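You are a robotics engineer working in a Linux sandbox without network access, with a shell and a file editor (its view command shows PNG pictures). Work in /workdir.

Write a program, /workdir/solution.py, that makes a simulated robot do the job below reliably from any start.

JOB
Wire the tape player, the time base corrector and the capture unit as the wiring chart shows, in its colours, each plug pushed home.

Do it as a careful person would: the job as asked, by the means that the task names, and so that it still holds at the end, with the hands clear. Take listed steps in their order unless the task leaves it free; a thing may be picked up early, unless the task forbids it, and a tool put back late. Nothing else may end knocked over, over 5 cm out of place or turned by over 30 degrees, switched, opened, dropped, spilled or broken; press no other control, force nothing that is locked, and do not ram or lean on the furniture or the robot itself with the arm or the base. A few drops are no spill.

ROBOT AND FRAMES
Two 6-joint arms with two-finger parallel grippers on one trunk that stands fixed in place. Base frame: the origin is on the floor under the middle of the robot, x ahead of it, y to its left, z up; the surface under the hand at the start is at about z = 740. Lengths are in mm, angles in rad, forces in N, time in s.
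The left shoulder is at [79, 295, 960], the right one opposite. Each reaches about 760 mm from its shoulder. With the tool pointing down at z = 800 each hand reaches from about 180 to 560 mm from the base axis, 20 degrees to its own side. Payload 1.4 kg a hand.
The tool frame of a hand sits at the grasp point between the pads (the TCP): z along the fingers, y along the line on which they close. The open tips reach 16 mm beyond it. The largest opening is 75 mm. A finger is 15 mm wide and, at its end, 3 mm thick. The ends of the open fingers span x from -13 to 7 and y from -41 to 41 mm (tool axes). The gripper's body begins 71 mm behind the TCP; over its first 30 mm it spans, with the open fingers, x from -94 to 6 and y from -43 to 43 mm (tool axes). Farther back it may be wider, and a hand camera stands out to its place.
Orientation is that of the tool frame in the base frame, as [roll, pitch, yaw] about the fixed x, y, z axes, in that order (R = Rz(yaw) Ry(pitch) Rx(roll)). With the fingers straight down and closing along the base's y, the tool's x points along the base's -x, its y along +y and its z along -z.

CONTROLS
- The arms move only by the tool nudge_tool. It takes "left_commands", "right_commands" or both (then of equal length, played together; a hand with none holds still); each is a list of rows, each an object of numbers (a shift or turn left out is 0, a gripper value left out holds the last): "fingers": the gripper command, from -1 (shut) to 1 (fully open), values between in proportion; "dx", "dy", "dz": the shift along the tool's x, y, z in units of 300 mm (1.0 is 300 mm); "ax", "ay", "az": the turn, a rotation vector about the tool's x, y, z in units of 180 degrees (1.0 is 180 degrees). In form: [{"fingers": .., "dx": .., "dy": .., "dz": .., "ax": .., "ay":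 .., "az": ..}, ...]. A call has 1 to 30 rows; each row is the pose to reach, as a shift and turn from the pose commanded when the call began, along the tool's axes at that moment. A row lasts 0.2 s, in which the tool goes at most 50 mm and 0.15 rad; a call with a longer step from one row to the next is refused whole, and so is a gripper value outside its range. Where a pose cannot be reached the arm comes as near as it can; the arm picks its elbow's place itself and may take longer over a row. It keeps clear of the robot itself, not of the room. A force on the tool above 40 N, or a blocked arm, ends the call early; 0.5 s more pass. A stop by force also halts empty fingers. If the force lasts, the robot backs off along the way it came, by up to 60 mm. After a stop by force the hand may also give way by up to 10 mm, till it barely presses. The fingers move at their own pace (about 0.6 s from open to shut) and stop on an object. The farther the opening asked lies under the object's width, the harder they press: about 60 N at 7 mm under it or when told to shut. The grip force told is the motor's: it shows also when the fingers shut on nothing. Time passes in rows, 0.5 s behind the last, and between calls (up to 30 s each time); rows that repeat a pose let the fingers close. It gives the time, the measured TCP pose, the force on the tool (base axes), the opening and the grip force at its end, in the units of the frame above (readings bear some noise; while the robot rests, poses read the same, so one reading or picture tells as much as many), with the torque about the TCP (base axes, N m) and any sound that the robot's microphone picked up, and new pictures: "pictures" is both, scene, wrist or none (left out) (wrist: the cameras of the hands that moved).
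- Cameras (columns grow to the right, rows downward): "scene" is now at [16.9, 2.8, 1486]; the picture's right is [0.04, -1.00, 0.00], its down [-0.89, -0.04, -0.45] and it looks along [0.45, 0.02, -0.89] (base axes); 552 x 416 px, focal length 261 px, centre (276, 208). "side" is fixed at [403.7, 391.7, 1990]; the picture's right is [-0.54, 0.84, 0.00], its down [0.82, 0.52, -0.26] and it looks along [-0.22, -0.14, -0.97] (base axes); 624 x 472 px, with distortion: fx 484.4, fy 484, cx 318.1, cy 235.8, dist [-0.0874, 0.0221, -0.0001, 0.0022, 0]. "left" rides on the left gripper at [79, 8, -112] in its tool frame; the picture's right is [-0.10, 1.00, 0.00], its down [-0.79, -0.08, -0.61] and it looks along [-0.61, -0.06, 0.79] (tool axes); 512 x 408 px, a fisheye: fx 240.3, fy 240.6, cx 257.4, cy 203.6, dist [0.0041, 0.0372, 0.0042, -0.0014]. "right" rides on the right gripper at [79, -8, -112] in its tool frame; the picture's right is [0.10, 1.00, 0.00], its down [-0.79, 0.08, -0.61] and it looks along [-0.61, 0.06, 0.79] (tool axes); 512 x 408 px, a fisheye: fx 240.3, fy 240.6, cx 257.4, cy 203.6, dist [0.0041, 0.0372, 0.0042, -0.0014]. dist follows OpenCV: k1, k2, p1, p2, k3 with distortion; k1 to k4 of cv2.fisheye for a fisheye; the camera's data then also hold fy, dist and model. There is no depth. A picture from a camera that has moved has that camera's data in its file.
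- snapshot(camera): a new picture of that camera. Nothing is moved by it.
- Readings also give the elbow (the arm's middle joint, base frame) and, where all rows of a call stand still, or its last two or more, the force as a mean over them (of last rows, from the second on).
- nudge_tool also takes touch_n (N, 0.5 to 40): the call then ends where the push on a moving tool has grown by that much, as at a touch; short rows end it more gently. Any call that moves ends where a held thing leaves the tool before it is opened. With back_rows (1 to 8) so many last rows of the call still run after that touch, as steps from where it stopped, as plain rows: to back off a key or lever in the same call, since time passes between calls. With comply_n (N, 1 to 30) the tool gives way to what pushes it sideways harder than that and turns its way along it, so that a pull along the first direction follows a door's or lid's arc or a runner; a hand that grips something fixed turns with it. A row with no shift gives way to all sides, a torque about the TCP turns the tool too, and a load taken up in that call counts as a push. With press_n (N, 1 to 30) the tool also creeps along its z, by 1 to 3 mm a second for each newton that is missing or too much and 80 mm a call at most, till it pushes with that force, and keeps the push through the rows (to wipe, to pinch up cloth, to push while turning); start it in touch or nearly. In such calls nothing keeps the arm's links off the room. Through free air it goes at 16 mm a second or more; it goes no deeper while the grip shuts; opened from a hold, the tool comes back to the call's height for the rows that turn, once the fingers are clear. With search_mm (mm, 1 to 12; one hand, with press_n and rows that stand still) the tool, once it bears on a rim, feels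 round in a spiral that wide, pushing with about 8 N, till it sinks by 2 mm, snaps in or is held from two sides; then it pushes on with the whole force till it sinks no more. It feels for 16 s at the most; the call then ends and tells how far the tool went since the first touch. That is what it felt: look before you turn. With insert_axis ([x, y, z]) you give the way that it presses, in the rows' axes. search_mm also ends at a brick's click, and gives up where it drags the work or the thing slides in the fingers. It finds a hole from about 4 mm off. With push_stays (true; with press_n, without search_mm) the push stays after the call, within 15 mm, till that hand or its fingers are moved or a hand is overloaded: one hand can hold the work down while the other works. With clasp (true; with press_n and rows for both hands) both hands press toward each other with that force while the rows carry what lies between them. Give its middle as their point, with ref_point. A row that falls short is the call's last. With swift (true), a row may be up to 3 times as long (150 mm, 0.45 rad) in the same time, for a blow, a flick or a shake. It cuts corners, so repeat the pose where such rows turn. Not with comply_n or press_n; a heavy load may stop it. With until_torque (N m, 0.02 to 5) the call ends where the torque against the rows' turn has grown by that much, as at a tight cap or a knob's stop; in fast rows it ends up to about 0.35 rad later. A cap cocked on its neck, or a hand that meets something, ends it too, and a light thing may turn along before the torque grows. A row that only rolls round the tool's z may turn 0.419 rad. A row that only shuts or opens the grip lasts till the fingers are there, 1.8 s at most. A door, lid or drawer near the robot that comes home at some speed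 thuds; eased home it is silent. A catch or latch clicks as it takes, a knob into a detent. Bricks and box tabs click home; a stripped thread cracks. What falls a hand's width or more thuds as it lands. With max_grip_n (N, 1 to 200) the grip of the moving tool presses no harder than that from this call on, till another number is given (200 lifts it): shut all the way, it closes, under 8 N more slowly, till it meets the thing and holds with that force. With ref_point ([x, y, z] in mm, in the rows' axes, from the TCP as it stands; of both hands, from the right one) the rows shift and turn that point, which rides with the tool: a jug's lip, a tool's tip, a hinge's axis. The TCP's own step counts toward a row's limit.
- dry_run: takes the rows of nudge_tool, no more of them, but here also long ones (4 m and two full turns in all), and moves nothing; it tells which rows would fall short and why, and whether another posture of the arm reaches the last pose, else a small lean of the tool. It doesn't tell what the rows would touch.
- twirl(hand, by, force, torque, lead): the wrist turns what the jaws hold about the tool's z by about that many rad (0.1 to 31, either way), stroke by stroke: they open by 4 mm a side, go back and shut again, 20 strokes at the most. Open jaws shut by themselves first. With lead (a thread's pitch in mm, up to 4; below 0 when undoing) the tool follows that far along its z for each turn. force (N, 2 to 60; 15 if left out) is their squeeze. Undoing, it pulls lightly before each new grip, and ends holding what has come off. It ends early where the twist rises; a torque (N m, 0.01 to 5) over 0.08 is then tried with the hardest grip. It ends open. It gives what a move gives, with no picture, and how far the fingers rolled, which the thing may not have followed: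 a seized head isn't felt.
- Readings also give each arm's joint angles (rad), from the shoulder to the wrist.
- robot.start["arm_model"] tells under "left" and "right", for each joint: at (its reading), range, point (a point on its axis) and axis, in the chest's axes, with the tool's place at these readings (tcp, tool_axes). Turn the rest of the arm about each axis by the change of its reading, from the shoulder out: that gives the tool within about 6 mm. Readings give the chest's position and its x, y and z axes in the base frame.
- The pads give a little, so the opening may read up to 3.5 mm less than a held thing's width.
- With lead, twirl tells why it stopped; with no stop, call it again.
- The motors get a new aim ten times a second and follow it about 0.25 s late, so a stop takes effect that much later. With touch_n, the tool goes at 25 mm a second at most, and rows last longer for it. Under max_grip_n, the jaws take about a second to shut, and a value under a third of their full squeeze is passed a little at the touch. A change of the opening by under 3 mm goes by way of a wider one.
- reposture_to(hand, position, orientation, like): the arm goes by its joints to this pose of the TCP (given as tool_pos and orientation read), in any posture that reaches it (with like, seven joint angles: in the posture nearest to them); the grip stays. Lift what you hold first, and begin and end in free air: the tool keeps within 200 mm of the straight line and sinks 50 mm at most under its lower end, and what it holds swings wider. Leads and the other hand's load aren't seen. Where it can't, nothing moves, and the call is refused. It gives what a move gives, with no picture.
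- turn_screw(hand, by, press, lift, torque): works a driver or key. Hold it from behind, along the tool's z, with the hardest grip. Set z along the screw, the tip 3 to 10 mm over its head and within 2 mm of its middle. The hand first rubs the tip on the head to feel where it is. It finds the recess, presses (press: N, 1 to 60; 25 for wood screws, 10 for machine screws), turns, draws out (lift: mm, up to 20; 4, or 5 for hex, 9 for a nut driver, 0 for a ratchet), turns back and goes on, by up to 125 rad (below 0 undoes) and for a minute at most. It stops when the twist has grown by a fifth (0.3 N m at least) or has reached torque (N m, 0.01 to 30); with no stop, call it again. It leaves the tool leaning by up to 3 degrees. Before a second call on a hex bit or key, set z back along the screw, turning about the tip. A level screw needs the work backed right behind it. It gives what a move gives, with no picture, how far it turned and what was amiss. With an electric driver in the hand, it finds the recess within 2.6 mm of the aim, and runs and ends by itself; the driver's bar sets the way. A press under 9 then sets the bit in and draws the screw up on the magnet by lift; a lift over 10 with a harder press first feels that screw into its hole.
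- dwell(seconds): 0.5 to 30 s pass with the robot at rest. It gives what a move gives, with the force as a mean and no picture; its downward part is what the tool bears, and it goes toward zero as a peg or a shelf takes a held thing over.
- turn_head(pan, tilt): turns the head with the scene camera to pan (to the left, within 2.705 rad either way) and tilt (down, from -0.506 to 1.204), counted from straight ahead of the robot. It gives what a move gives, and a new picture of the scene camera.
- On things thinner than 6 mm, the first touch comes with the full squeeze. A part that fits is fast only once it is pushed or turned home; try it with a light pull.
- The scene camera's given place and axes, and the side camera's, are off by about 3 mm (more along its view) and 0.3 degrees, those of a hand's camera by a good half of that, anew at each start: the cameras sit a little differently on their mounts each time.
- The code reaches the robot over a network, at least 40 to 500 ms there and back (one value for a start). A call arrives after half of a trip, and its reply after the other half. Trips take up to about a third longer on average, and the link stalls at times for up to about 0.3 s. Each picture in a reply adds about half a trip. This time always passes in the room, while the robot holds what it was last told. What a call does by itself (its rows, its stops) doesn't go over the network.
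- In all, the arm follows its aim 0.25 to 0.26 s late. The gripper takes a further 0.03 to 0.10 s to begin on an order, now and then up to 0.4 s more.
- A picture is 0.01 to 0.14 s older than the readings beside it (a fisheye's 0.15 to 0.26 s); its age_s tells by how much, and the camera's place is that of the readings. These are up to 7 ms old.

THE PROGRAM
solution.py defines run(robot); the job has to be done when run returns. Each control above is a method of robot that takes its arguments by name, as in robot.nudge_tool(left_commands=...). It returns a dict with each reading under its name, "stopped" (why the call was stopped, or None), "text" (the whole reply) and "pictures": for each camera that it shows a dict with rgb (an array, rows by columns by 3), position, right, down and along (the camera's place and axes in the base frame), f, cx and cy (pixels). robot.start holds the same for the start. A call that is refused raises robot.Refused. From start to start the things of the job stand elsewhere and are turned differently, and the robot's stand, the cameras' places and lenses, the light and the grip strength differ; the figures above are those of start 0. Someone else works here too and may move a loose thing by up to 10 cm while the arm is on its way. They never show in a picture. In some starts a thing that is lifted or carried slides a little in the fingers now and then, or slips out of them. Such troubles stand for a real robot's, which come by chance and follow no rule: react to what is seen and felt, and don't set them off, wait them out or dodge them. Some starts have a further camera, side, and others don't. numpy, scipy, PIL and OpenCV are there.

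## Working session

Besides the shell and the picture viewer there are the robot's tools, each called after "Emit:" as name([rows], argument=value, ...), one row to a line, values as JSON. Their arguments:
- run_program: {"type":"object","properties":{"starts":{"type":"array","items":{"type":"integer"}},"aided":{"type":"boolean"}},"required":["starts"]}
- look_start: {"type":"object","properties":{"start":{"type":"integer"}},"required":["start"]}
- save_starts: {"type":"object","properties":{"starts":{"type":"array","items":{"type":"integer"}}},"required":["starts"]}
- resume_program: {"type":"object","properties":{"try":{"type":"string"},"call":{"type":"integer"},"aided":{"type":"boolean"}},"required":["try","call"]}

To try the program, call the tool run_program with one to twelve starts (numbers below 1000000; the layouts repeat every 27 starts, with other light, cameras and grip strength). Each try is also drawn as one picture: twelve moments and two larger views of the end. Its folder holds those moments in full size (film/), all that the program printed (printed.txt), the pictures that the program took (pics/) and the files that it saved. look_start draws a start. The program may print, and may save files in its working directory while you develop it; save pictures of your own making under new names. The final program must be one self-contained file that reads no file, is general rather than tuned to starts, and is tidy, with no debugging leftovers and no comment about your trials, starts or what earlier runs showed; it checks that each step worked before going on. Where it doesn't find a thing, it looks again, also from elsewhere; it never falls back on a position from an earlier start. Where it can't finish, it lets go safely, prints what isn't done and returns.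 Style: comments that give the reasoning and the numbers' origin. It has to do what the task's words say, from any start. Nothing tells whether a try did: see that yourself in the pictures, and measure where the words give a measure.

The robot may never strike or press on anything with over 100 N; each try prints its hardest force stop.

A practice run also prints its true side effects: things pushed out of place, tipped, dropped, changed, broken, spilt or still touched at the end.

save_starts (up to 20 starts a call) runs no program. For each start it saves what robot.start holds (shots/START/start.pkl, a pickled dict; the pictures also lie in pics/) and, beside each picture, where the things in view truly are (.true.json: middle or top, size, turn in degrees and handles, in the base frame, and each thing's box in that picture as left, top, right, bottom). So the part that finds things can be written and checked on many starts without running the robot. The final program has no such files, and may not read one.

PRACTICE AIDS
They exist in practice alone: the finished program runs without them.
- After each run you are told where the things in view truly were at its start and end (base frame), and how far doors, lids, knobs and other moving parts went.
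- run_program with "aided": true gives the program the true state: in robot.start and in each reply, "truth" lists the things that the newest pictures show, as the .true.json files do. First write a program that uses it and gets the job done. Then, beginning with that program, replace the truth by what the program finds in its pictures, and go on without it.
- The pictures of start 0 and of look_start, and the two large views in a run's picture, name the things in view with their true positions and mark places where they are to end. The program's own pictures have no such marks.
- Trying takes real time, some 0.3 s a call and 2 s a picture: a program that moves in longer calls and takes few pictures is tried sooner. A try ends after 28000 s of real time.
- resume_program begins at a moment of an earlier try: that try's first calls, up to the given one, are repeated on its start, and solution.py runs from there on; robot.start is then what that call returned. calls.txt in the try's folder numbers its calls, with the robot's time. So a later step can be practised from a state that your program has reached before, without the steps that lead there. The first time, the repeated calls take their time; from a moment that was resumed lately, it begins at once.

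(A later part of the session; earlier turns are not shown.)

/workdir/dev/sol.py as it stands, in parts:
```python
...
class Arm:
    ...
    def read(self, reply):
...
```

Emit:
run_program(starts=[55,58,59,61,66,67,69,70,73,75,77,80])

```text
start 55: the program ran to its end; ended at 1215 s after 561 calls; force stops 0; side effects: none; picture: runs/028_start55/film.png
truly, at the start (base frame, mm): white lead middle [395.0, 85.0, 743.0]; white plug middle [323.0, 261.0, 747.0], turned -166.0 degrees; white plug middle [363.0, 278.0, 747.0], turned -164.0 degrees; red lead middle [452.0, -186.0, 745.0]; red plug middle [454.0, -374.0, 747.0], turned -175.0 degrees; red plug middle [492.0, -378.0, 747.0], turned -176.0 degrees; yellow lead middle [508.0, 123.0, 743.0]; yellow plug middle [482.0, 233.0, 747.0], turned -175.0 degrees; yellow plug middle [522.0, 247.0, 747.0], turned 37.0 degrees; yellow lead middle [422.0, -248.0, 743.0]; yellow plug middle [332.0, -335.0, 747.0], turned 142.0 degrees; yellow plug middle [370.0, -359.0, 747.0], turned 150.0 degrees
truly, at the end (base frame, mm): white lead middle [407.0, 14.0, 759.0]; white plug middle [531.0, -220.0, 776.0], turned -90.0 degrees; white plug middle [531.0, 270.0, 776.0], turned 90.0 degrees; red lead middle [398.0, -32.0, 757.0]; red plug middle [531.0, 220.0, 776.0], turned 89.0 degrees; red plug middle [531.0, -271.0, 776.0], turned 89.0 degrees; yellow lead middle [410.0, 8.0, 758.0]; yellow plug middle [521.0, -61.0, 776.0], turned 99.0 degrees; yellow plug middle [521.0, 108.0, 776.0], turned -95.0 degrees; yellow lead middle [408.0, -80.0, 756.0]; yellow plug middle [521.0, 11.0, 776.0], turned 91.0 degrees; yellow plug middle [521.0, -157.0, 776.0], turned -90.0 degrees; wiring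 chart middle [434.0, 634.0, 873.0], turned -78.0 degrees
All four leads are plugged home.

start 58: the program ran to its end; ended at 1174 s after 484 calls; force stops 0; side effects: none; picture: runs/028_start58/film.png
truly, at the start (base frame, mm): white lead middle [382.0, 84.0, 742.0]; white plug middle [316.0, 265.0, 747.0], turned -173.0 degrees; white plug middle [356.0, 275.0, 747.0], turned -171.0 degrees; red lead middle [598.0, -225.0, 785.0]; red plug middle [517.0, -356.0, 747.0], turned 158.0 degrees; red plug middle [558.0, -372.0, 747.0], turned -23.0 degrees; yellow lead middle [478.0, 144.0, 743.0]; yellow plug middle [436.0, 260.0, 747.0], turned 28.0 degrees; yellow plug middle [478.0, 267.0, 747.0], turned -178.0 degrees; yellow lead middle [298.0, -116.0, 743.0]; yellow plug middle [300.0, -239.0, 747.0], turned 36.0 degrees; yellow plug middle [341.0, -232.0, 747.0], turned -175.0 degrees
truly, at the end (base frame, mm): white lead middle [398.0, 17.0, 756.0]; white plug middle [531.0, 270.0, 776.0], turned 86.0 degrees; white plug middle [531.0, -220.0, 776.0], turned 93.0 degrees; red lead middle [407.0, -25.0, 755.0]; red plug middle [531.0, 220.0, 776.0], turned -87.0 degrees; red plug middle [531.0, -271.0, 776.0], turned -89.0 degrees; yellow lead middle [408.0, 23.0, 754.0]; yellow plug middle [521.0, 108.0, 776.0], turned -81.0 degrees; yellow plug middle [521.0, -61.0, 776.0], turned 87.0 degrees; yellow lead middle [408.0, -79.0, 766.0]; yellow plug middle [521.0, 11.0, 776.0], turned -85.0 degrees; yellow plug middle [521.0, -157.0, 776.0], turned 88.0 degrees; wiring chart middle [434.0, 634.0, 873.0], turned -78.0 degrees
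All four leads are plugged home.

start 59: the program ran to its end; ended at 1302 s after 614 calls; force stops 0; side effects: none; picture: runs/028_start59/film.png
truly, at the start (base frame, mm): white lead middle [307.0, 59.0, 744.0]; white plug middle [277.0, 251.0, 747.0], turned -15.0 degrees; white plug middle [318.0, 250.0, 748.0], turned -24.0 degrees; red lead middle [502.0, -169.0, 778.0]; red plug middle [404.0, -282.0, 747.0], turned 68.0 degrees; red plug middle [439.0, -307.0, 747.0], turned -35.0 degrees; yellow lead middle [318.0, 225.0, 743.0]; yellow plug middle [360.0, 340.0, 747.0], turned -22.0 degrees; yellow plug middle [397.0, 319.0, 747.0], turned 146.0 degrees; yellow lead middle [314.0, -81.0, 743.0]; yellow plug middle [227.0, -169.0, 747.0], turned 144.0 degrees; yellow plug middle [262.0, -192.0, 747.0], turned -27.0 degrees
truly, at the end (base frame, mm): white lead middle [293.0, 65.0, 751.0]; white plug middle [431.0, 320.0, 776.0], turned 88.0 degrees; white plug middle [431.0, -170.0, 776.0], turned -92.0 degrees; red lead middle [325.0, 12.0, 759.0]; red plug middle [431.0, 270.0, 776.0], turned 92.0 degrees; red plug middle [431.0, -221.0, 776.0], turned 91.0 degrees; yellow lead middle [307.0, 76.0, 755.0]; yellow plug middle [420.0, 158.0, 776.0], turned -95.0 degrees; yellow plug middle [420.0, -11.0, 776.0], turned -94.0 degrees; yellow lead middle [319.0, -20.0, 757.0]; yellow plug middle [420.0, 61.0, 776.0], turned 61.0 degrees; yellow plug middle [420.0, -107.0, 775.0], turned -105.0 degrees; wiring chart middle [324.0, 675.0, 873.0], turned -78.0 degrees
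All four leads are plugged home.

start 61: the program ran to its end; ended at 1083 s after 505 calls; force stops 0; side effects: none; picture: runs/028_start61/film.png
truly, at the start (base frame, mm): white lead middle [354.0, -47.0, 742.0]; white plug middle [269.0, 127.0, 747.0], turned -167.0 degrees; white plug middle [309.0, 141.0, 747.0], turned -165.0 degrees; red lead middle [312.0, -159.0, 743.0]; red plug middle [390.0, -336.0, 747.0], turned -155.0 degrees; red plug middle [428.0, -314.0, 747.0], turned -13.0 degrees; yellow lead middle [447.0, 74.0, 743.0]; yellow plug middle [376.0, 174.0, 747.0], turned 43.0 degrees; yellow plug middle [414.0, 192.0, 747.0], turned -163.0 degrees; yellow lead middle [348.0, -298.0, 743.0]; yellow plug middle [278.0, -398.0, 747.0], turned -15.0 degrees; yellow plug middle [317.0, -419.0, 747.0], turned -23.0 degrees
truly, at the end (base frame, mm): white lead middle [346.0, -85.0, 755.0]; white plug middle [481.0, 170.0, 776.0], turned 86.0 degrees; white plug middle [481.0, -320.0, 776.0], turned -91.0 degrees; red lead middle [348.0, -125.0, 753.0]; red plug middle [481.0, -371.0, 776.0], turned 91.0 degrees; red plug middle [481.0, 120.0, 776.0], turned 92.0 degrees; yellow lead middle [358.0, -73.0, 755.0]; yellow plug middle [471.0, 8.0, 776.0], turned -81.0 degrees; yellow plug middle [471.0, -161.0, 776.0], turned -89.0 degrees; yellow lead middle [361.0, -180.0, 768.0]; yellow plug middle [471.0, -89.0, 776.0], turned -103.0 degrees; yellow plug middle [471.0, -257.0, 776.0], turned 90.0 degrees; wiring chart middle [381.0, 533.0, 873.0], turned -78.0 degrees
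All four leads are plugged home.

start 66: the program ran to its end; ended at 1199 s after 484 calls; force stops 0; side effects: none; picture: runs/028_start66/film.png
truly, at the start (base frame, mm): white lead middle [253.0, 192.0, 744.0]; white plug middle [272.0, 386.0, 747.0], turned -11.0 degrees; white plug middle [312.0, 374.0, 747.0], turned -10.0 degrees; red lead middle [287.0, 11.0, 744.0]; red plug middle [377.0, -157.0, 747.0], turned 27.0 degrees; red plug middle [413.0, -135.0, 747.0], turned 33.0 degrees; yellow lead middle [370.0, 132.0, 744.0]; yellow plug middle [395.0, 250.0, 747.0], turned 156.0 degrees; yellow plug middle [437.0, 238.0, 747.0], turned 157.0 degrees; yellow lead middle [312.0, -26.0, 745.0]; yellow plug middle [264.0, -138.0, 747.0], turned 166.0 degrees; yellow plug middle [293.0, -146.0, 747.0], turned 169.0 degrees
truly, at the end (base frame, mm): white lead middle [344.0, 68.0, 751.0]; white plug middle [481.0, 320.0, 776.0], turned -79.0 degrees; white plug middle [481.0, -170.0, 776.0], turned -90.0 degrees; red lead middle [357.0, 29.0, 755.0]; red plug middle [481.0, -221.0, 776.0], turned 88.0 degrees; red plug middle [481.0, 270.0, 776.0], turned -89.0 degrees; yellow lead middle [360.0, 82.0, 766.0]; yellow plug middle [471.0, -11.0, 776.0], turned 86.0 degrees; yellow plug middle [471.0, 158.0, 776.0], turned 92.0 degrees; yellow lead middle [358.0, -26.0, 768.0]; yellow plug middle [471.0, -107.0, 776.0], turned -86.0 degrees; yellow plug middle [471.0, 61.0, 776.0], turned -92.0 degrees; wiring chart middle [382.0, 697.0, 873.0], turned -78.0 degrees
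All four leads are plugged home.

start 67: the program ran to its end; ended at 996 s after 455 calls; force stops 0; side effects: none; picture: runs/028_start67/film.png
truly, at the start (base frame, mm): white lead middle [292.0, 138.0, 742.0]; white plug middle [258.0, 328.0, 747.0], turned 176.0 degrees; white plug middle [300.0, 331.0, 747.0], turned 180.0 degrees; red lead middle [392.0, -18.0, 746.0]; red plug middle [419.0, -204.0, 747.0], turned 9.0 degrees; red plug middle [471.0, -195.0, 747.0], turned 19.0 degrees; yellow lead middle [444.0, 246.0, 743.0]; yellow plug middle [374.0, 347.0, 747.0], turned 42.0 degrees; yellow plug middle [413.0, 364.0, 747.0], turned -164.0 degrees; yellow lead middle [372.0, -100.0, 744.0]; yellow plug middle [291.0, -199.0, 747.0], turned 151.0 degrees; yellow plug middle [333.0, -213.0, 747.0], turned 147.0 degrees
truly, at the end (base frame, mm): white lead middle [344.0, 59.0, 755.0]; white plug middle [481.0, 320.0, 776.0], turned -88.0 degrees; white plug middle [481.0, -170.0, 776.0], turned -91.0 degrees; red lead middle [356.0, 36.0, 760.0]; red plug middle [481.0, 270.0, 776.0], turned -90.0 degrees; red plug middle [481.0, -221.0, 776.0], turned 90.0 degrees; yellow lead middle [358.0, 74.0, 754.0]; yellow plug middle [471.0, 158.0, 776.0], turned -88.0 degrees; yellow plug middle [471.0, -11.0, 776.0], turned 91.0 degrees; yellow lead middle [357.0, -26.0, 759.0]; yellow plug middle [471.0, 61.0, 776.0], turned 90.0 degrees; yellow plug middle [471.0, -107.0, 776.0], turned 91.0 degrees; wiring chart middle [384.0, 684.0, 873.0], turned -78.0 degrees
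All four leads are plugged home.

start 69: the program ran to its end; ended at 1211 s after 487 calls; force stops 0; side effects: none; picture: runs/028_start69/film.png
truly, at the start (base frame, mm): white lead middle [259.0, 124.0, 742.0]; white plug middle [275.0, 327.0, 747.0], turned -9.0 degrees; white plug middle [310.0, 293.0, 747.0], turned 6.0 degrees; red lead middle [429.0, -135.0, 742.0]; red plug middle [411.0, -303.0, 747.0], turned -24.0 degrees; red plug middle [447.0, -324.0, 747.0], turned 134.0 degrees; yellow lead middle [315.0, 121.0, 744.0]; yellow plug middle [294.0, 240.0, 747.0], turned 175.0 degrees; yellow plug middle [336.0, 243.0, 747.0], turned 180.0 degrees; yellow lead middle [298.0, -231.0, 743.0]; yellow plug middle [305.0, -354.0, 747.0], turned 21.0 degrees; yellow plug middle [346.0, -344.0, 747.0], turned -174.0 degrees
truly, at the end (base frame, mm): white lead middle [359.0, 24.0, 764.0]; white plug middle [481.0, 270.0, 776.0], turned 88.0 degrees; white plug middle [481.0, -220.0, 776.0], turned 90.0 degrees; red lead middle [347.0, -20.0, 757.0]; red plug middle [481.0, 220.0, 776.0], turned -89.0 degrees; red plug middle [481.0, -271.0, 776.0], turned -92.0 degrees; yellow lead middle [362.0, 30.0, 760.0]; yellow plug middle [471.0, -61.0, 776.0], turned 87.0 degrees; yellow plug middle [471.0, 108.0, 776.0], turned 91.0 degrees; yellow lead middle [356.0, -74.0, 756.0]; yellow plug middle [471.0, -157.0, 776.0], turned -89.0 degrees; yellow plug middle [471.0, 11.0, 776.0], turned -91.0 degrees; wiring chart middle [384.0, 634.0, 873.0], turned -78.0 degrees
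All four leads are plugged home.

start 70: the program ran to its end; ended at 1107 s after 485 calls; force stops 0; side effects: none; picture: runs/028_start70/film.png
truly, at the start (base frame, mm): white lead middle [223.0, 232.0, 607.0]; white plug middle [285.0, 283.0, 764.0], turned 170.0 degrees; white plug middle [308.0, 205.0, 754.0], turned -144.0 degrees; red lead middle [347.0, -111.0, 744.0]; red plug middle [448.0, -275.0, 747.0], turned -144.0 degrees; red plug middle [481.0, -250.0, 747.0], turned -141.0 degrees; yellow lead middle [382.0, 149.0, 743.0]; yellow plug middle [400.0, 270.0, 747.0], turned 0.0 degrees; yellow plug middle [440.0, 257.0, 747.0], turned 153.0 degrees; yellow lead middle [363.0, -197.0, 743.0]; yellow plug middle [311.0, -309.0, 747.0], turned 142.0 degrees; yellow plug middle [351.0, -320.0, 747.0], turned 159.0 degrees
truly, at the end (base frame, mm): white lead middle [394.0, -38.0, 756.0]; white plug middle [531.0, 220.0, 776.0], turned 88.0 degrees; white plug middle [531.0, -270.0, 776.0], turned -91.0 degrees; red lead middle [410.0, -72.0, 757.0]; red plug middle [531.0, 170.0, 776.0], turned 91.0 degrees; red plug middle [531.0, -321.0, 776.0], turned -91.0 degrees; yellow lead middle [407.0, -27.0, 756.0]; yellow plug middle [521.0, 58.0, 776.0], turned -88.0 degrees; yellow plug middle [520.0, -111.0, 776.0], turned -93.0 degrees; yellow lead middle [407.0, -114.0, 761.0]; yellow plug middle [521.0, -39.0, 776.0], turned 77.0 degrees; yellow plug middle [521.0, -207.0, 776.0], turned 89.0 degrees; wiring chart middle [430.0, 587.0, 873.0], turned -79.0 degrees
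All four leads are plugged home.

start 73: the program ran to its end; ended at 1062 s after 513 calls; force stops 0; side effects: none; picture: runs/028_start73/film.png
truly, at the start (base frame, mm): white lead middle [359.0, -17.0, 744.0]; white plug middle [324.0, 175.0, 747.0], turned -172.0 degrees; white plug middle [364.0, 172.0, 747.0], turned -175.0 degrees; red lead middle [333.0, -73.0, 744.0]; red plug middle [393.0, -255.0, 747.0], turned 14.0 degrees; red plug middle [447.0, -233.0, 747.0], turned 27.0 degrees; yellow lead middle [419.0, 133.0, 743.0]; yellow plug middle [434.0, 255.0, 747.0], turned -8.0 degrees; yellow plug middle [474.0, 243.0, 747.0], turned 12.0 degrees; yellow lead middle [306.0, -133.0, 743.0]; yellow plug middle [318.0, -258.0, 747.0], turned 121.0 degrees; yellow plug middle [356.0, -243.0, 747.0], turned -172.0 degrees
truly, at the end (base frame, mm): white lead middle [399.0, -33.0, 758.0]; white plug middle [531.0, 220.0, 776.0], turned 98.0 degrees; white plug middle [531.0, -270.0, 776.0], turned 90.0 degrees; red lead middle [403.0, -78.0, 756.0]; red plug middle [531.0, -321.0, 776.0], turned -87.0 degrees; red plug middle [531.0, 170.0, 776.0], turned 90.0 degrees; yellow lead middle [408.0, -26.0, 753.0]; yellow plug middle [521.0, 58.0, 776.0], turned -89.0 degrees; yellow plug middle [520.0, -111.0, 775.0], turned -82.0 degrees; yellow lead middle [410.0, -128.0, 768.0]; yellow plug middle [521.0, -39.0, 776.0], turned 82.0 degrees; yellow plug middle [521.0, -207.0, 776.0], turned 89.0 degrees; wiring chart middle [426.0, 615.0, 873.0], turned -78.0 degrees
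All four leads are plugged home.

start 75: the program ran to its end; ended at 922 s after 411 calls; force stops 0; side effects: none; picture: runs/028_start75/film.png
truly, at the start (base frame, mm): white lead middle [369.0, 49.0, 742.0]; white plug middle [310.0, 233.0, 747.0], turned -175.0 degrees; white plug middle [351.0, 241.0, 747.0], turned -173.0 degrees; red lead middle [320.0, -303.0, 742.0]; red plug middle [420.0, -461.0, 747.0], turned -142.0 degrees; red plug middle [460.0, -444.0, 747.0], turned -142.0 degrees; yellow lead middle [444.0, 79.0, 743.0]; yellow plug middle [446.0, 202.0, 747.0], turned 14.0 degrees; yellow plug middle [487.0, 194.0, 747.0], turned 159.0 degrees; yellow lead middle [278.0, -330.0, 740.0]; yellow plug middle [309.0, -453.0, 747.0], turned -162.0 degrees; yellow plug middle [325.0, -436.0, 747.0], turned -167.0 degrees
truly, at the end (base frame, mm): white lead middle [399.0, -78.0, 754.0]; white plug middle [531.0, 170.0, 776.0], turned -50.0 degrees; white plug middle [531.0, -320.0, 776.0], turned -90.0 degrees; red lead middle [398.0, -125.0, 753.0]; red plug middle [531.0, -371.0, 776.0], turned 61.0 degrees; red plug middle [531.0, 120.0, 776.0], turned -90.0 degrees; yellow lead middle [407.0, -75.0, 755.0]; yellow plug middle [521.0, 8.0, 776.0], turned 95.0 degrees; yellow plug middle [521.0, -161.0, 776.0], turned -89.0 degrees; yellow lead middle [421.0, -177.0, 762.0]; yellow plug middle [521.0, -89.0, 776.0], turned -89.0 degrees; yellow plug middle [521.0, -257.0, 776.0], turned 88.0 degrees; wiring chart middle [434.0, 534.0, 873.0], turned -78.0 degrees
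All four leads are plugged home.

start 77: the program ran to its end; ended at 978 s after 467 calls; force stops 0; side effects: none; picture: runs/028_start77/film.png
truly, at the start (base frame, mm): white lead middle [219.0, 117.0, 742.0]; white plug middle [216.0, 310.0, 747.0], turned 168.0 degrees; white plug middle [258.0, 306.0, 747.0], turned 170.0 degrees; red lead middle [381.0, -166.0, 743.0]; red plug middle [374.0, -328.0, 747.0], turned -27.0 degrees; red plug middle [409.0, -351.0, 747.0], turned 140.0 degrees; yellow lead middle [311.0, 196.0, 743.0]; yellow plug middle [305.0, 319.0, 747.0], turned 11.0 degrees; yellow plug middle [347.0, 313.0, 747.0], turned 164.0 degrees; yellow lead middle [290.0, -74.0, 743.0]; yellow plug middle [218.0, -175.0, 747.0], turned -19.0 degrees; yellow plug middle [256.0, -193.0, 747.0], turned 146.0 degrees
truly, at the end (base frame, mm): white lead middle [292.0, 12.0, 753.0]; white plug middle [431.0, 270.0, 776.0], turned 84.0 degrees; white plug middle [431.0, -220.0, 776.0], turned -89.0 degrees; red lead middle [300.0, -19.0, 756.0]; red plug middle [431.0, 220.0, 776.0], turned 90.0 degrees; red plug middle [431.0, -271.0, 776.0], turned -87.0 degrees; yellow lead middle [307.0, 25.0, 757.0]; yellow plug middle [421.0, 108.0, 776.0], turned -94.0 degrees; yellow plug middle [421.0, -61.0, 776.0], turned 88.0 degrees; yellow lead middle [307.0, -67.0, 756.0]; yellow plug middle [421.0, -157.0, 776.0], turned -93.0 degrees; yellow plug middle [421.0, 11.0, 776.0], turned -91.0 degrees; wiring chart middle [333.0, 602.0, 873.0], turned -79.0 degrees
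All four leads are plugged home.

start 80: the program ran to its end; ended at 978 s after 475 calls; force stops 0; side effects: none; picture: runs/028_start80/film.png
truly, at the start (base frame, mm): white lead middle [289.0, 20.0, 739.0]; white plug middle [314.0, 212.0, 747.0], turned -15.0 degrees; white plug middle [354.0, 201.0, 747.0], turned -15.0 degrees; red lead middle [458.0, -108.0, 743.0]; red plug middle [427.0, -282.0, 747.0], turned 139.0 degrees; red plug middle [464.0, -301.0, 747.0], turned 139.0 degrees; yellow lead middle [450.0, 196.0, 743.0]; yellow plug middle [426.0, 317.0, 747.0], turned 19.0 degrees; yellow plug middle [468.0, 318.0, 747.0], turned 173.0 degrees; yellow lead middle [377.0, -116.0, 743.0]; yellow plug middle [325.0, -228.0, 747.0], turned -8.0 degrees; yellow plug middle [365.0, -239.0, 747.0], turned 158.0 degrees
truly, at the end (base frame, mm): white lead middle [392.0, 14.0, 754.0]; white plug middle [531.0, 270.0, 776.0], turned 95.0 degrees; white plug middle [531.0, -220.0, 776.0], turned 83.0 degrees; red lead middle [410.0, -18.0, 767.0]; red plug middle [531.0, -271.0, 776.0], turned 89.0 degrees; red plug middle [531.0, 220.0, 776.0], turned 90.0 degrees; yellow lead middle [407.0, 24.0, 757.0]; yellow plug middle [521.0, 108.0, 776.0], turned -90.0 degrees; yellow plug middle [521.0, -61.0, 776.0], turned 84.0 degrees; yellow lead middle [413.0, -82.0, 763.0]; yellow plug middle [521.0, 11.0, 776.0], turned 89.0 degrees; yellow plug middle [521.0, -157.0, 776.0], turned 90.0 degrees; wiring chart middle [434.0, 634.0, 873.0], turned -78.0 degrees
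All four leads are plugged home.
```

```bash
cd /workdir/dev; rm -rf parts028; cp -r parts parts028; for n in 55 58 59 61 66 67 69 70 73 75 77 80; do ./t.sh 028_start$n; done
```

```text
028_start55 
[10] 5y s38,54 h109 q0.90 L^ (-25,15,0)@12>377,-28,h-66 |5y ok |3y ok
[131] 4y s600,200 h-127 q0.94 R^ (0,-8,0)@12>378,-125,h65 |4y ok |6y ok
[247] 1r s640,109 h-112 q0.93 R^ (12,35,0)@12>429,175,h65 |1r ok |8r ok
[379] 7w s199,157 h81 q0.91 L^ (-25,35,0)@12>429,-100,h-0 gone
[388] 7w s199,158 h81 q0.90 L^ (-25,35,0)@12>428,-100,h-0 gone
[414] 7w s208,125 h83 q0.81 L^ (-25,35,0)@12>429,-100,h-0 |7w ok |0w ok
028_start58  |5y^ ok |3y ok |4y^ ok |6y ok
[170] 1r s629,-26 h-112 q0.90 R^ (12,15,0)@12>427,49,h35 failed
[184] 1r s613,17 h-119 q0.92 R^ (12,15,0)@12>427,48,h35 |1r ok |8r ok
[321] 7w s6,176 h107 q0.93 L^ (-25,35,0)@12>427,-102,h-0
[366] 7w s379,92 h7 q0.91 R x-20 partly PUSHED 7 9.02 home |0w ok
028_start59 
[10] 5y s2,42 h61 q0.88 L^ (0,35,-10)@12>298,24,h-65 |5y ok |3y ok |4y ok
[168] 6y s499,163 h-91 q0.94 L x-13 partly w15 PUSHED 6 0.97 home
[249] 1r s614,-6 h-130 q0.90 R^ (25,15,0)@12>343,100,h35 gone
[259] 1r s574,26 h-127 q0.89 R^ (20,-8,18)@12>298,75,h0
[295] 1r s247,110 h8 q0.95 L (0,15,0)@12>299,299,h65
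[317] 1r s11,137 h39 q0.93 L (0,15,0)@12>344,299,h65 |1r ok
[378] 8r s580,136 h-99 q0.92 L x-6 home
[447] 7w s68,107 h77 q0.85 L^ x-5 x-37 partly |7w ok |0w ok
028_start61 
[14] 5y s-19,68 h113 q0.91 L^ (-25,15,0)@12>398,-24,h-65 |5y ok |3y ok |4y^ ok |6y ok
[218] 1r s470,63 h-62 q0.89 R^ (0,15,0)@12>353,100,h65
[258] 1r s56,128 h64 q0.94 L x-23 partly PUSHED 1 10.33 home |8r ok
[370] 7w s41,172 h106 q0.94 L^ (-25,-8,0)@12>354,-24,h0 |7w ok |0w ok
028_start66  |5y^ ok
[52] 3y s2,34 h54 q0.89 L (200,-8,10)@12>350,224,h65 |3y ok
[118] 4y s393,167 h-105 q0.86 R^ (25,-8,0)@22>350,-51,h65 |4y ok |6y ok
[240] 1r s463,111 h-12 q0.89 R^ (0,35,0)@12>350,226,h65 |1r ok |8r ok
[358] 7w s-42,174 h79 q0.96 L^ x-26 partly PUSHED 7 7.09 home |0w ok
028_start67  |5y^ ok |3y ok
[94] 4y s516,191 h-118 q0.95 R^ (25,-8,0)@12>332,-50,h65 |4y ok
[169] 6y s582,207 h-89 q0.93 L failed
[177] 6y s582,204 h-90 q0.93 R (0,15,0)@-12>358,-99,h-65 w6 |6y ok
[238] 1r s576,133 h-8 q0.92 R^ (0,35,0)@12>358,225,h65 |1r ok |8r ok |7w^ ok |0w ok
028_start69  |5y^ ok |3y ok |4y^ ok |6y ok
[181] 1r s559,69 h-124 q0.93 R^ (25,15,0)@12>329,147,h-1
[218] 1r s95,170 h94 q0.94 L (180,15,0)@12>355,222,h64 failed
[234] 1r s93,165 h88 q0.93 L (180,15,0)@-12>355,222,h64 w6 |1r ok |8r ok
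[356] 7w s-12,176 h94 q0.94 L^ (-12,35,0)@12>326,-203,h-36 |7w ok |0w ok
028_start70  |5y^ ok |3y ok
[95] 4y s524,225 h-106 q0.91 R^ (25,35,0)@12>453,-149,h65 |4y ok |6y ok
[211] 1r s567,67 h-32 q0.94 R^ (0,35,0)@12>407,176,h35 |1r ok |8r ok
[348] 7w s10,238 h-26 q0.83 L^ (-25,35,0)@12>433,-150,h-35 THUD@360 |7w ok |0w ok
028_start73 
[8] 5y s-21,61 h71 q0.92 L^ x-1 home |3y ok |4y^ ok |6y ok
[213] 1r s440,94 h-70 q0.89 R^ (0,35,0)@12>405,152,h35 |1r ok
[299] 8r s552,146 h-58 q0.90 R x-22 partly PUSHED 8 9.45 home
[373] 7w s59,174 h94 q0.94 L^ (-25,35,0)@12>431,-148,h-35 |7w ok |0w ok
028_start75  |5y^ ok |3y ok |4y^ ok |6y ok |1r^ ok |8r ok
[278] 7w s-59,180 h100 q0.94 L^ (-25,35,0)@12>428,-176,h-35 |7w ok |0w ok
028_start77  |5y^ ok |3y ok
[88] 4y s459,179 h-116 q0.94 R^ (25,-8,0)@12>305,-173,h65 |4y ok |6y ok
[203] 1r s585,55 h-127 q0.84 R^ (25,15,0)@12>303,127,h65 |1r ok |8r ok
[325] 7w s-23,178 h84 q0.95 L^ x-22 partly PUSHED 7 8.78 home
[397] 0w s-6,80 h72 q0.93 L x-19 partly PUSHED 0 8.38 home
028_start80  |5y^ ok |3y ok
[96] 4y s493,209 h-105 q0.95 R^ (0,-8,0)@12>403,-176,h-0 |4y ok |6y ok
[215] 1r s557,66 h-121 q0.92 R^ (25,35,0)@12>429,174,h65 |1r ok |8r ok
[343] 7w s105,221 h37 q0.93 L^ (12,35,0)@12>379,-200,h-65 |7w ok |0w ok
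```

```bash
cd /workdir/dev; cat sq.sh; for r in "67 169 178" "69 218 235" "58 170 185" "55 379 415"; do set -- $r; echo "== $1"; ./sq.sh 028_start$1 $2 $3 "grip\|hover\|low\|down\|FAILED\|survey\|PLAN" | cut -c1-230; done; grep -h "] grip" ../runs/028_*/notes.txt | awk '{print $NF}' | sort -n | uniq -c | awk '{printf "%s:%s ",$2,$1}'
```

```text
#!/bin/bash
# sq.sh RUN from to pattern [width]
awk -F'[][ ]' -v a=$2 -v b=$3 '$2>=a && $2<=b' /workdir/runs/$1/notes.txt | grep "$4" | sed 's/  */ /g; s/\[ /[/g' | cut -c1-${5:-150}
== 67
[169 367s] survey [345.76 -234.97 740. ] [<yellow [282. -246.9 747. ] h-95.7 p0.0 s0.93>, <yellow [286.1 -22.8 747. ] h-134.3 p0.0 s0.70>, <yellow [33
[169 367s] PLAN 6 <yellow [281.2 -247.3 747. ] h-89.4 p0.0 s0.93> [582. 207.] left [0. 35. 0.] 7.50 None room 6.00 
[173 383s] hover <yellow [281.2 -247.3 747. ] h-89.4 p0.0 s0.93> [<red [341.1 -249.7 747. ] h-10.0 p0.0 s0.95>, <yellow [283. -250.5 747. ] h-90.0 p0.
[173 383s] PICK FAILED failed
[177 398s] survey [345.76 -234.97 740. ] [<yellow [284.2 -246.5 747. ] h-95.7 p0.0 s0.93>, <yellow [289.4 -22.9 747. ] h-134.3 p0.0 s0.72>, <yellow [3
[177 398s] PLAN 6 <yellow [283.7 -247. 747. ] h-89.5 p0.0 s0.93> [582. 204.] right [0. 15. 0.] -12.00 <yellow [357.9 -99.4 747. ] h-64.9 p0.0 s0.00> r
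== 69
[218 550s] survey [341. 146.88 748.88] [<red [315.7 166.1 747. ] h92.9 p0.0 s0.94>]
[218 550s] PLAN 1 <red [315. 166. 747.] h94.1 p0.0 s0.94> [95. 170.] left [180. 15. 0.] 11.50 <red [355.1 221.6 747. ] h64.4 p0.0 s0.00> room 6.00 
[221 562s] hover <red [315. 166. 747.] h94.1 p0.0 s0.94> [<red [315.6 168.1 747. ] h90.0 p0.0 s0.93>]
[223 565s] low <red [315.7 168.7 746.7] h90.7 p2.0 s0.93> 0.06
[226 572s] down [1.22 1.83 -0.94] [1. -0.3 -1.1]
[227 579s] grip 14.50
[231 586s] PICK FAILED failed
[234 593s] survey [341. 146.88 748.88] [<red [319.3 167.4 747. ] h82.9 p0.0 s0.93>]
[234 593s] PLAN 1 <red [318.8 168. 747. ] h88.1 p0.0 s0.93> [93. 165.] left [180. 15. 0.] -12.00 <red [354.9 221.7 747. ] h64.5 p0.0 s0.00> room 6.00 
== 58
[170 411s] PLAN 1 <red [561.2 -349.4 747. ] h-111.6 p0.0 s0.90> [629. -26.] right [12. 15. 0.] 11.50 <red [427.3 48.9 747. ] h34.9 p0.0 s0.00> room 6.
[175 428s] hover <red [561.2 -349.4 747. ] h-111.6 p0.0 s0.90> [<red [520.5 -335.4 747. ] h-97.1 p0.0 s0.84>, <red [565.9 -349.3 747. ] h-100.0 p0.0 s
[175 428s] PICK FAILED failed
[178 436s] survey [398.76 -261.01 775. ] []
[180 441s] survey [321.3 -328.73 775. ] [<red [519.5 -332.6 747. ] h-115.7 p0.0 s0.92>, <red [561.5 -348.4 747. ] h-115.7 p0.0 s0.90>]
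[184 457s] PLAN 1 <red [519.1 -333.5 747. ] h-119.4 p0.0 s0.92> [613. 17.] right [12. 15. 0.] 11.50 <red [427.4 48.4 747. ] h34.8 p0.0 s0.00> room 6.0
== 55
[379 810s] PLAN 7 <white [374.5 62.8 747. ] h80.6 p0.0 s0.91> [199. 157.] left [-25. 35. 0.] 11.50 <white [428.6 -100.2 747. ] h-0.0 p0.0 s0.00> room 
[383 822s] hover <white [374.5 62.8 747. ] h80.6 p0.0 s0.91> [<white [370.2 60.9 747. ] h64.3 p0.0 s0.77>, <white [400.3 100.2 747. ] h110.0 p0.0 s0.7
[383 822s] PICK FAILED gone
[385 827s] survey [409.25 261.53 775. ] [<white [371.5 62. 747. ] h67.1 p0.0 s0.90>, <white [401.1 86. 747. ] h-64.3 p0.0 s0.77>, <white [409.3 115.9 
[388 838s] PLAN 7 <white [373.6 63.5 747. ] h81.0 p0.0 s0.90> [199. 158.] left [-25. 35. 0.] 11.50 <white [428.5 -100.2 747. ] h-0.0 p0.0 s0.00> room 
[392 850s] hover <white [373.6 63.5 747. ] h81.0 p0.0 s0.90> [<white [371.4 60.5 747. ] h67.1 p0.0 s0.77>, <white [390.8 24.9 747. ] h180.0 p0.0 s0.76
[392 850s] PICK FAILED gone
[394 856s] survey [409.25 261.53 775. ] [<white [371.8 61.7 747. ] h67.1 p0.0 s0.88>, <white [402.1 85.8 747. ] h-72.9 p0.0 s0.76>, <white [400.2 31.1
[396 861s] survey [323.77 333.66 775. ] [<white [370.8 64.9 747. ] h54.3 p0.0 s0.83>, <white [393.6 84.5 747. ] h-50.0 p0.0 s0.77>, <white [393.8 103.
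[398 866s] survey [383.68 173.63 775. ] [<white [372. 64.2 747. ] h67.1 p0.0 s0.82>, <white [402.8 91.4 747. ] h-70.0 p0.0 s0.75>, <white [407.9 112.4
[400 872s] survey [463.8 393.58 775. ] [<white [372.4 61.2 747. ] h70.0 p0.0 s0.88>, <white [410.8 117.3 747. ] h-4.3 p0.0 s0.78>, <white [395.8 97.2 
[402 879s] survey [403.6 23.62 775. ] [<white [370.1 63.3 747. ] h64.3 p0.0 s0.90>, <white [404.7 58.6 747. ] h90.0 p0.0 s0.76>, <white [586. 325.7 74
[404 886s] survey [503.74 273.56 775. ] [<white [372.4 62. 747. ] h70.0 p0.0 s0.87>, <white [412.3 115.6 747. ] h-4.3 p0.0 s0.75>, <white [503.1 -132.
[406 892s] survey [313.63 73.66 775. ] [<white [368.5 61.7 747. ] h60.0 p0.0 s0.84>, <white [400.7 84.7 747. ] h-57.1 p0.0 s0.76>, <white [399.4 29.3 
[410 906s] survey [403.52 -126.38 775. ] [<white [369.9 63.1 747. ] h67.1 p0.0 s0.81>, <white [404.5 58.6 747. ] h75.7 p0.0 s0.78>, <white [402.6 104.
[412 912s] survey [403.44 -276.38 775. ] [<white [407.5 52.7 747. ] h77.1 p0.0 s0.81>, <white [372.7 61. 747. ] h64.3 p0.0 s0.71>, <white [405.9 98.9 
[414 918s] PLAN 7 <white [407.3 54. 747. ] h83.2 p0.0 s0.81> [208. 125.] left [-25. 35. 0.] 11.50 <white [428.6 -100.2 747. ] h-0.0 p0.0 s0.00> room 6
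5.60:1 6.20:1 12.00:2 12.10:2 12.20:6 12.30:22 12.40:27 12.50:23 12.60:27 12.70:25 12.80:19 12.90:18 13.00:25 13.10:25 13.20:22 13.30:12 13.40:8 13.50:4 13.60:1 13.70:1 14.50:1 15.00:1 
```

```bash
cd /workdir/dev; cat vw.py; ./sq.sh 028_start55 378 440 "look" 80 | tr '\n' ';' | cut -c1-1500; grep -n "SURE\|DOUBTFUL" parts/40_plug.py
```

```text
# vw.py RUN v1 v2 ... [-s scale] [-n cols] [-c half] : sheet of logged views (upright)
from u import *
import sys
a=sys.argv[1:]; opt={'-s':1.0,'-n':3,'-c':0}
for k in opt:
    if k in a: i=a.index(k); opt[k]=float(a[i+1]); del a[i:i+2]
ims=[];lab=[]
for x in a:
    if '_start' in x: L=pickle.load(open(f'/workdir/runs/{x}/log.pkl','rb')); r=x; continue
    v=L['views'][int(x)]; im=v['rgb'][::-1,::-1]; h=int(opt['-c'])
    if h: im=im[max(215-h,0):215+h,256-h:256+h]
    ims.append(im); lab.append(f"{r[9:]} V{x} c{v['call']} {v['side'][0]}")
sheet(ims,'vw.png',int(opt['-n']),lab,opt['-s'])
[379 810s] look right 0 tcp [391.12 -134.89 898.21] V60;[383 822s] look left 5 tcp [379.88 64.32 857.01] V61;[385 827s] look left 4 tcp [404.38 255.18 906.21] V62;[388 838s] look right 0 tcp [395.47 -129.3 899.17] V63;[392 850s] look left 5 tcp [377.56 65.76 859.9 ] V64;[394 856s] look left 3 tcp [402.87 255.24 904.09] V65;[396 861s] look left 0 tcp [322.17 333.44 901.12] V66;[398 866s] look left 0 tcp [376.83 175.64 901.49] V67;[400 872s] look left 3 tcp [425.02 320.37 905.51] V68;[402 879s] look left 6 tcp [397.24 24.11 904.83] V69;[404 886s] look left 3 tcp [464.54 273.36 905.12] V70;[406 892s] look left 0 tcp [306. 74.96 899.25] V71;[410 906s] look right 0 tcp [396.61 -130.53 900.87] V72;[412 912s] look right 0 tcp [396.51 -277.46 897.38] V73;[414 918s] look right 0 tcp [394.01 -130.34 903.68] V74;[418 930s] look left 4 tcp [408.97 62.06 856.17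] V75;[422 936s] look left 0 tcp [370. 63.12 782.05] V76;
13:SURE, DOUBTFUL = 0.77, 0.68
```

```bash
cd /workdir/dev; python vw.py 028_start55 61 69 75 76 -n 2 -s 1.5 -c 200
```

```text
(no output)
```

View /workdir/dev/v/vw.png

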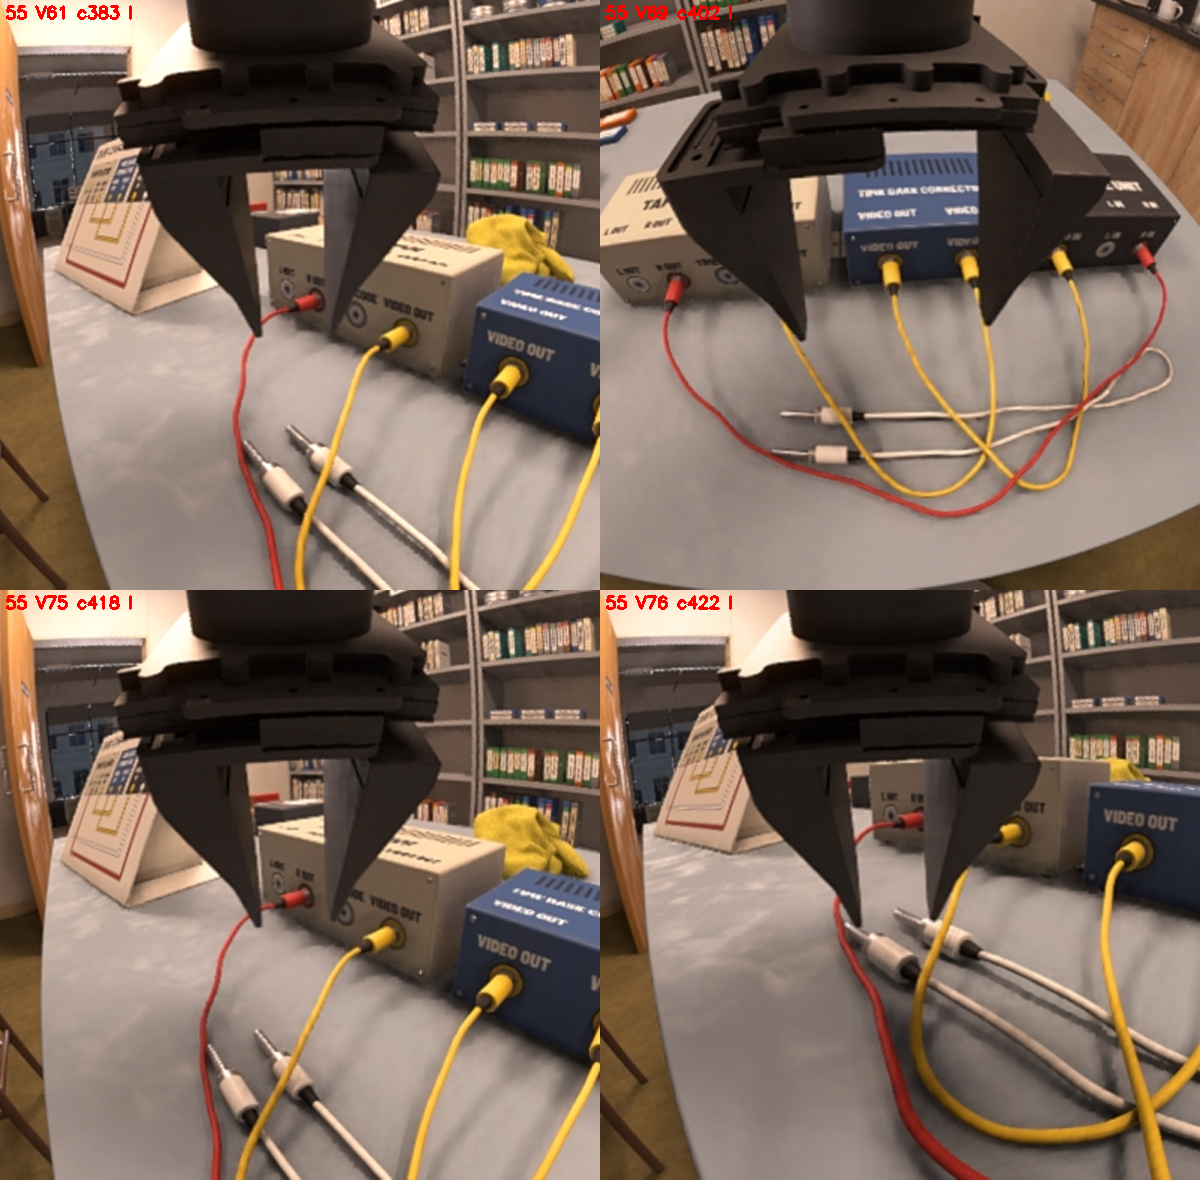

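```bash
cd /workdir/dev; python - <<'E'
import re,glob,numpy as np
pat=r'<(\w+) \[\s*(\S+)\s+(\S+)\s+\S+\s*\] h(\S+) p\S+ s(\S+)>'
ok=[]
for f in sorted(glob.glob('/workdir/runs/01[89]_*/notes.txt')+glob.glob('/workdir/runs/02[018]_*/notes.txt')):
    L=open(f).read().splitlines()
    for i,l in enumerate(L):
        if '] hover' in l:
            P=[(c,float(x),float(y),float(h),float(s)) for c,x,y,h,s in re.findall(pat,l)]
            p=P[0]; c=[(round(np.hypot(q[1]-p[1],q[2]-p[2])),round((q[3]-p[3]+180)%360-180),q[4]) for q in P[1:] if q[0]==p[0]]
            c=sorted(c)[:3]
            nxt=next((m for m in L[i+1:] if 'PICK FAILED' in m or '] grip' in m),'')
            if 'gone' in nxt: print(f.split('/')[3],l[:10],p[0],p[4],c,'low' if any('] low' in m for m in L[i+1:L.index(nxt)]) else '')
            elif c: ok.append((c[0][2],p[4],p[0],c[0][:2]))
print(sorted(ok)[:15],len(ok))
E
```

```text
019_start38 [299 644s] white 0.83 [(24, 89, 0.68), (33, -174, 0.91)] 
019_start44 [310 728s] white 0.92 [(2, -7, 0.93)] low
019_start44 [326 780s] white 0.92 [(5, -7, 0.92)] low
019_start44 [338 819s] white 0.88 [(1, 5, 0.94), (33, -64, 0.68), (48, -170, 0.69)] low
020_start36 [402 855s] white 0.86 [(13, 25, 0.71), (34, 57, 0.71), (38, 173, 0.68)] 
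020_start36 [410 881s] white 0.83 [(4, 5, 0.75), (24, 53, 0.68), (43, -42, 0.8)] 
021_start0 [313 769s] red 0.82 [(22, 178, 0.84), (42, 174, 0.86)] 
021_start0 [323 807s] red 0.82 [(22, -179, 0.83), (43, -177, 0.88)] 
021_start10 [245 541s] red 0.8 [(21, 164, 0.86), (26, 171, 0.85)] 
021_start10 [256 574s] red 0.8 [(20, 164, 0.86), (25, 176, 0.86)] 
021_start10 [297 686s] red 0.87 [(25, -176, 0.88), (56, -4, 0.82)] 
021_start10 [308 717s] red 0.88 [(24, -176, 0.88), (52, 8, 0.83)] 
021_start10 [319 749s] red 0.83 [(25, -177, 0.88), (52, -167, 0.9)] 
021_start11 [385 883s] white 0.73 [] 
021_start11 [419 1002s white 0.72 [] 
021_start11 [453 1115s white 0.73 [(10, -7, 0.74)] 
021_start11 [522 1346s white 0.73 [] 
021_start2 [439 1041s white 0.75 [(49, 129, 0.69)] 
021_start2 [466 1136s white 0.72 [] 
021_start2 [489 1216s white 0.7 [(41, 25, 0.68)] 
021_start2 [514 1305s white 0.7 [] 
021_start5 [271 618s] yellow 0.74 [(32, -177, 0.74)] 
021_start5 [513 1236s red 0.81 [(20, -172, 0.86)] 
021_start7 [405 907s] white 0.71 [] 
021_start7 [440 1011s white 0.72 [(37, 23, 0.74), (39, -64, 0.73)] 
021_start7 [477 1118s white 0.7 [] 
021_start7 [512 1219s white 0.71 [] 
021_start9 [812 1687s white 0.76 [(14, 1, 0.72), (35, -133, 0.68)] 
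021_start9 [885 1855s white 0.79 [(24, 35, 0.71), (32, 151, 0.72), (41, -5, 0.68)] 
021_start9 [1095 2283 white 0.8 [(5, -11, 0.74)] 
028_start55 [383 822s] white 0.91 [(5, -16, 0.77), (25, -65, 0.68), (34, -115, 0.71)] 
028_start55 [392 850s] white 0.9 [(4, -14, 0.77), (19, -75, 0.71), (33, -108, 0.68)] 
028_start59 [253 532s] red 0.9 [(10, -17, 0.72), (50, -4, 0.9)] 
[(0.7, 0.9, 'red', (15, -24)), (0.78, 0.8, 'white', (3, -11)), (0.78, 0.85, 'yellow', (2, -1)), (0.79, 0.71, 'white', (13, 9)), (0.79, 0.86, 'white', (6, 0)), (0.8, 0.84, 'white', (2, -2)), (0.8, 0.88, 'red', (2, -4)), (0.81, 0.82, 'white', (5, -3)), (0.81, 0.84, 'red', (6, -10)), (0.81, 0.87, 'yellow', (6, -3)), (0.81, 0.89, 'yellow', (2, -4)), (0.81, 0.9, 'red', (5, 12)), (0.82, 0.81, 'white', (38, -19)), (0.82, 0.83, 'red', (7, 0)), (0.82, 0.85, 'red', (4, 2))] 601
```

```bash
cd /workdir/dev; ./t.sh 019_start44; ./sq.sh 019_start44 300 360 "\] low\|look\|hover" 170; ./t.sh 021_start10 2500 | head -24; ./t.sh 021_start0 | tail -8
```

```text
019_start44  |5y^ ok |3y ok |4y^ ok |6y ok
[164] 1r s636,-18 h-56 q0.91 R^ (0,15,0)@12>328,49,h65 |1r ok |8r ok
[276] 7w s3,176 h108 q0.92 L^ (-25,-8,0)@12>304,149,h-65
[304] 7w s23,129 h-36 q0.92 R (205,-8,0)@12>348,-326,h-65 gone
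[320] 7w s24,128 h-36 q0.92 R (205,-8,0)@12>348,-326,h-65 gone
[335] 7w s-85,158 h-50 q0.88 L^ (20,-8,10)@12>278,100,h-65 gone
[346] 7w s-84,157 h-50 q0.89 L^ (0,-8,10)@12>278,100,h-65
[376] 7w s79,164 h-60 q0.89 R (0,-8,0)@12>278,-325,h-65 |7w ok |0w ok
[304 704s] look left 0 tcp [298.44 135.79 900.34] V53
[310 728s] look right 0 tcp [294.91 141.8 854.43] V54
[310 728s] hover <white [294.6 147.3 747. ] h-35.7 p0.0 s0.92> [<white [292.5 147.5 747. ] h-42.9 p0.0 s0.93>]
[313 733s] look right 0 tcp [299.64 141.18 780.81] V55
[313 733s] low <white [285.3 148.2 722.5] h-34.3 p0.0 s0.93> 0.06
[320 756s] look left 0 tcp [300.51 140.73 898.82] V56
[326 780s] look right 0 tcp [298.13 142.57 854.48] V57
[326 780s] hover <white [296.4 146.9 747. ] h-35.5 p0.0 s0.92> [<white [291.8 148. 747. ] h-42.9 p0.0 s0.92>]
[328 783s] look right 0 tcp [300.34 141.9 780.27] V58
[328 783s] low <white [288. 147.1 731.8] h-34.2 p-2.0 s0.92> 0.28
[335 806s] look left 0 tcp [301.21 140.78 901.82] V59
[338 819s] look left 0 tcp [273.12 247.36 854.19] V60
[338 819s] hover <white [268.7 258.4 747. ] h-50.5 p0.0 s0.88> [<white [268.1 259.7 747. ] h-45.7 p0.0 s0.94>, <white [290. 301.5 747. ] h140.0 p0.0 s0.69>, <white [278. 
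[342 825s] look left 0 tcp [276.13 245.34 783.69] V61
[342 825s] low <white [271.5 257.8 733.8] h-52.7 p4.0 s0.94> 0.36
[346 836s] look left 0 tcp [300.57 138.44 900.2 ] V62
[349 850s] look left 0 tcp [275.39 243.11 854.67] V63
[349 850s] hover <white [268.7 257.4 747. ] h-50.2 p0.0 s0.89> [<white [268.8 259.3 747. ] h-45.7 p0.0 s0.94>, <white [274.3 287.3 747. ] h-112.9 p0.0 s0.70>]
[352 854s] look left 0 tcp [275.28 244.8 783.38] V64
[352 854s] low <white [267.8 258.6 748.8] h-53.0 p2.0 s0.94> 0.02
021_start10 FAULTS dangle 3 drop 2 top |5y^ ok |3y ok
[90] 4y s604,124 h-102 q0.88 R^ (0,15,0)@12>331,-50,h65 |4y ok |6y ok
[208] 1r s555,71 h-118 q0.93 R^ (25,15,0)@12>356,73,h35 FAULT drop [ 348.15 -271.23  THUD@225
[241] 1r s564,42 h-71 q0.80 R^ (0,35,10)@12>357,223,h65 gone
[252] 1r s564,41 h-71 q0.80 R^ (0,35,10)@12>357,223,h65 gone
[268] 1r s555,59 h93 q0.84 R^ (0,35,0)@12>357,223,h65 w0 failed
[293] 1r s558,77 h-72 q0.87 R^ (0,35,0)@12>357,223,h65 gone
[304] 1r s558,77 h-71 q0.88 R^ (0,35,0)@12>357,223,h65 gone
[315] 1r s561,22 h-80 q0.83 R^ (0,35,18)@12>357,223,h65 gone
[326] 1r s561,21 h-80 q0.81 R^ (0,35,18)@-12>357,248,h65 w5 w5
[364] 1r s43,150 h-144 q0.90 L (180,-8,0)@12>358,323,h65 |1r ok
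[435] 8r s489,133 h-83 q0.93 R (0,15,0)@12>355,-252,h-65 |8r ok
[495] 7w s31,170 h80 q0.91 L^ FAULT dangle BODY@524 home FAULT forced HAUL 7 left to 7 None POP@578 x-25 partly PUSHED 7 1.45 home |0w ok
[126] 4y s666,83 h-71 q0.85 R^ FAULT drop [365.3  -46.99 94 THUD@148 lost
[160] 4y s359,26 h1 q0.86 R (0,35,10)@12r-2>281,53,h66
[200] 4y s257,146 h62 q0.92 R x-11 partly PUSHED 4 1.22 home |6y ok
[309] 1r s418,100 h72 q0.82 R^ (0,35,0)@12>305,228,h66 gone
[319] 1r s418,100 h72 q0.82 R^ (0,35,0)@12>305,228,h66 gone
[329] 1r s437,150 h-108 q0.91 R^ (25,-8,0)@12>285,-272,h-64 FAULT dangle BODY@347
[399] 1r s587,149 h-83 q0.92 L home FAULT forced HAUL 1 left to 8 None POP@475 BODY@476 home |1r ok
[554] 7w s-42,177 h107 q0.95 L^ x-18 partly PUSHED 7 9.86 home |0w ok
```

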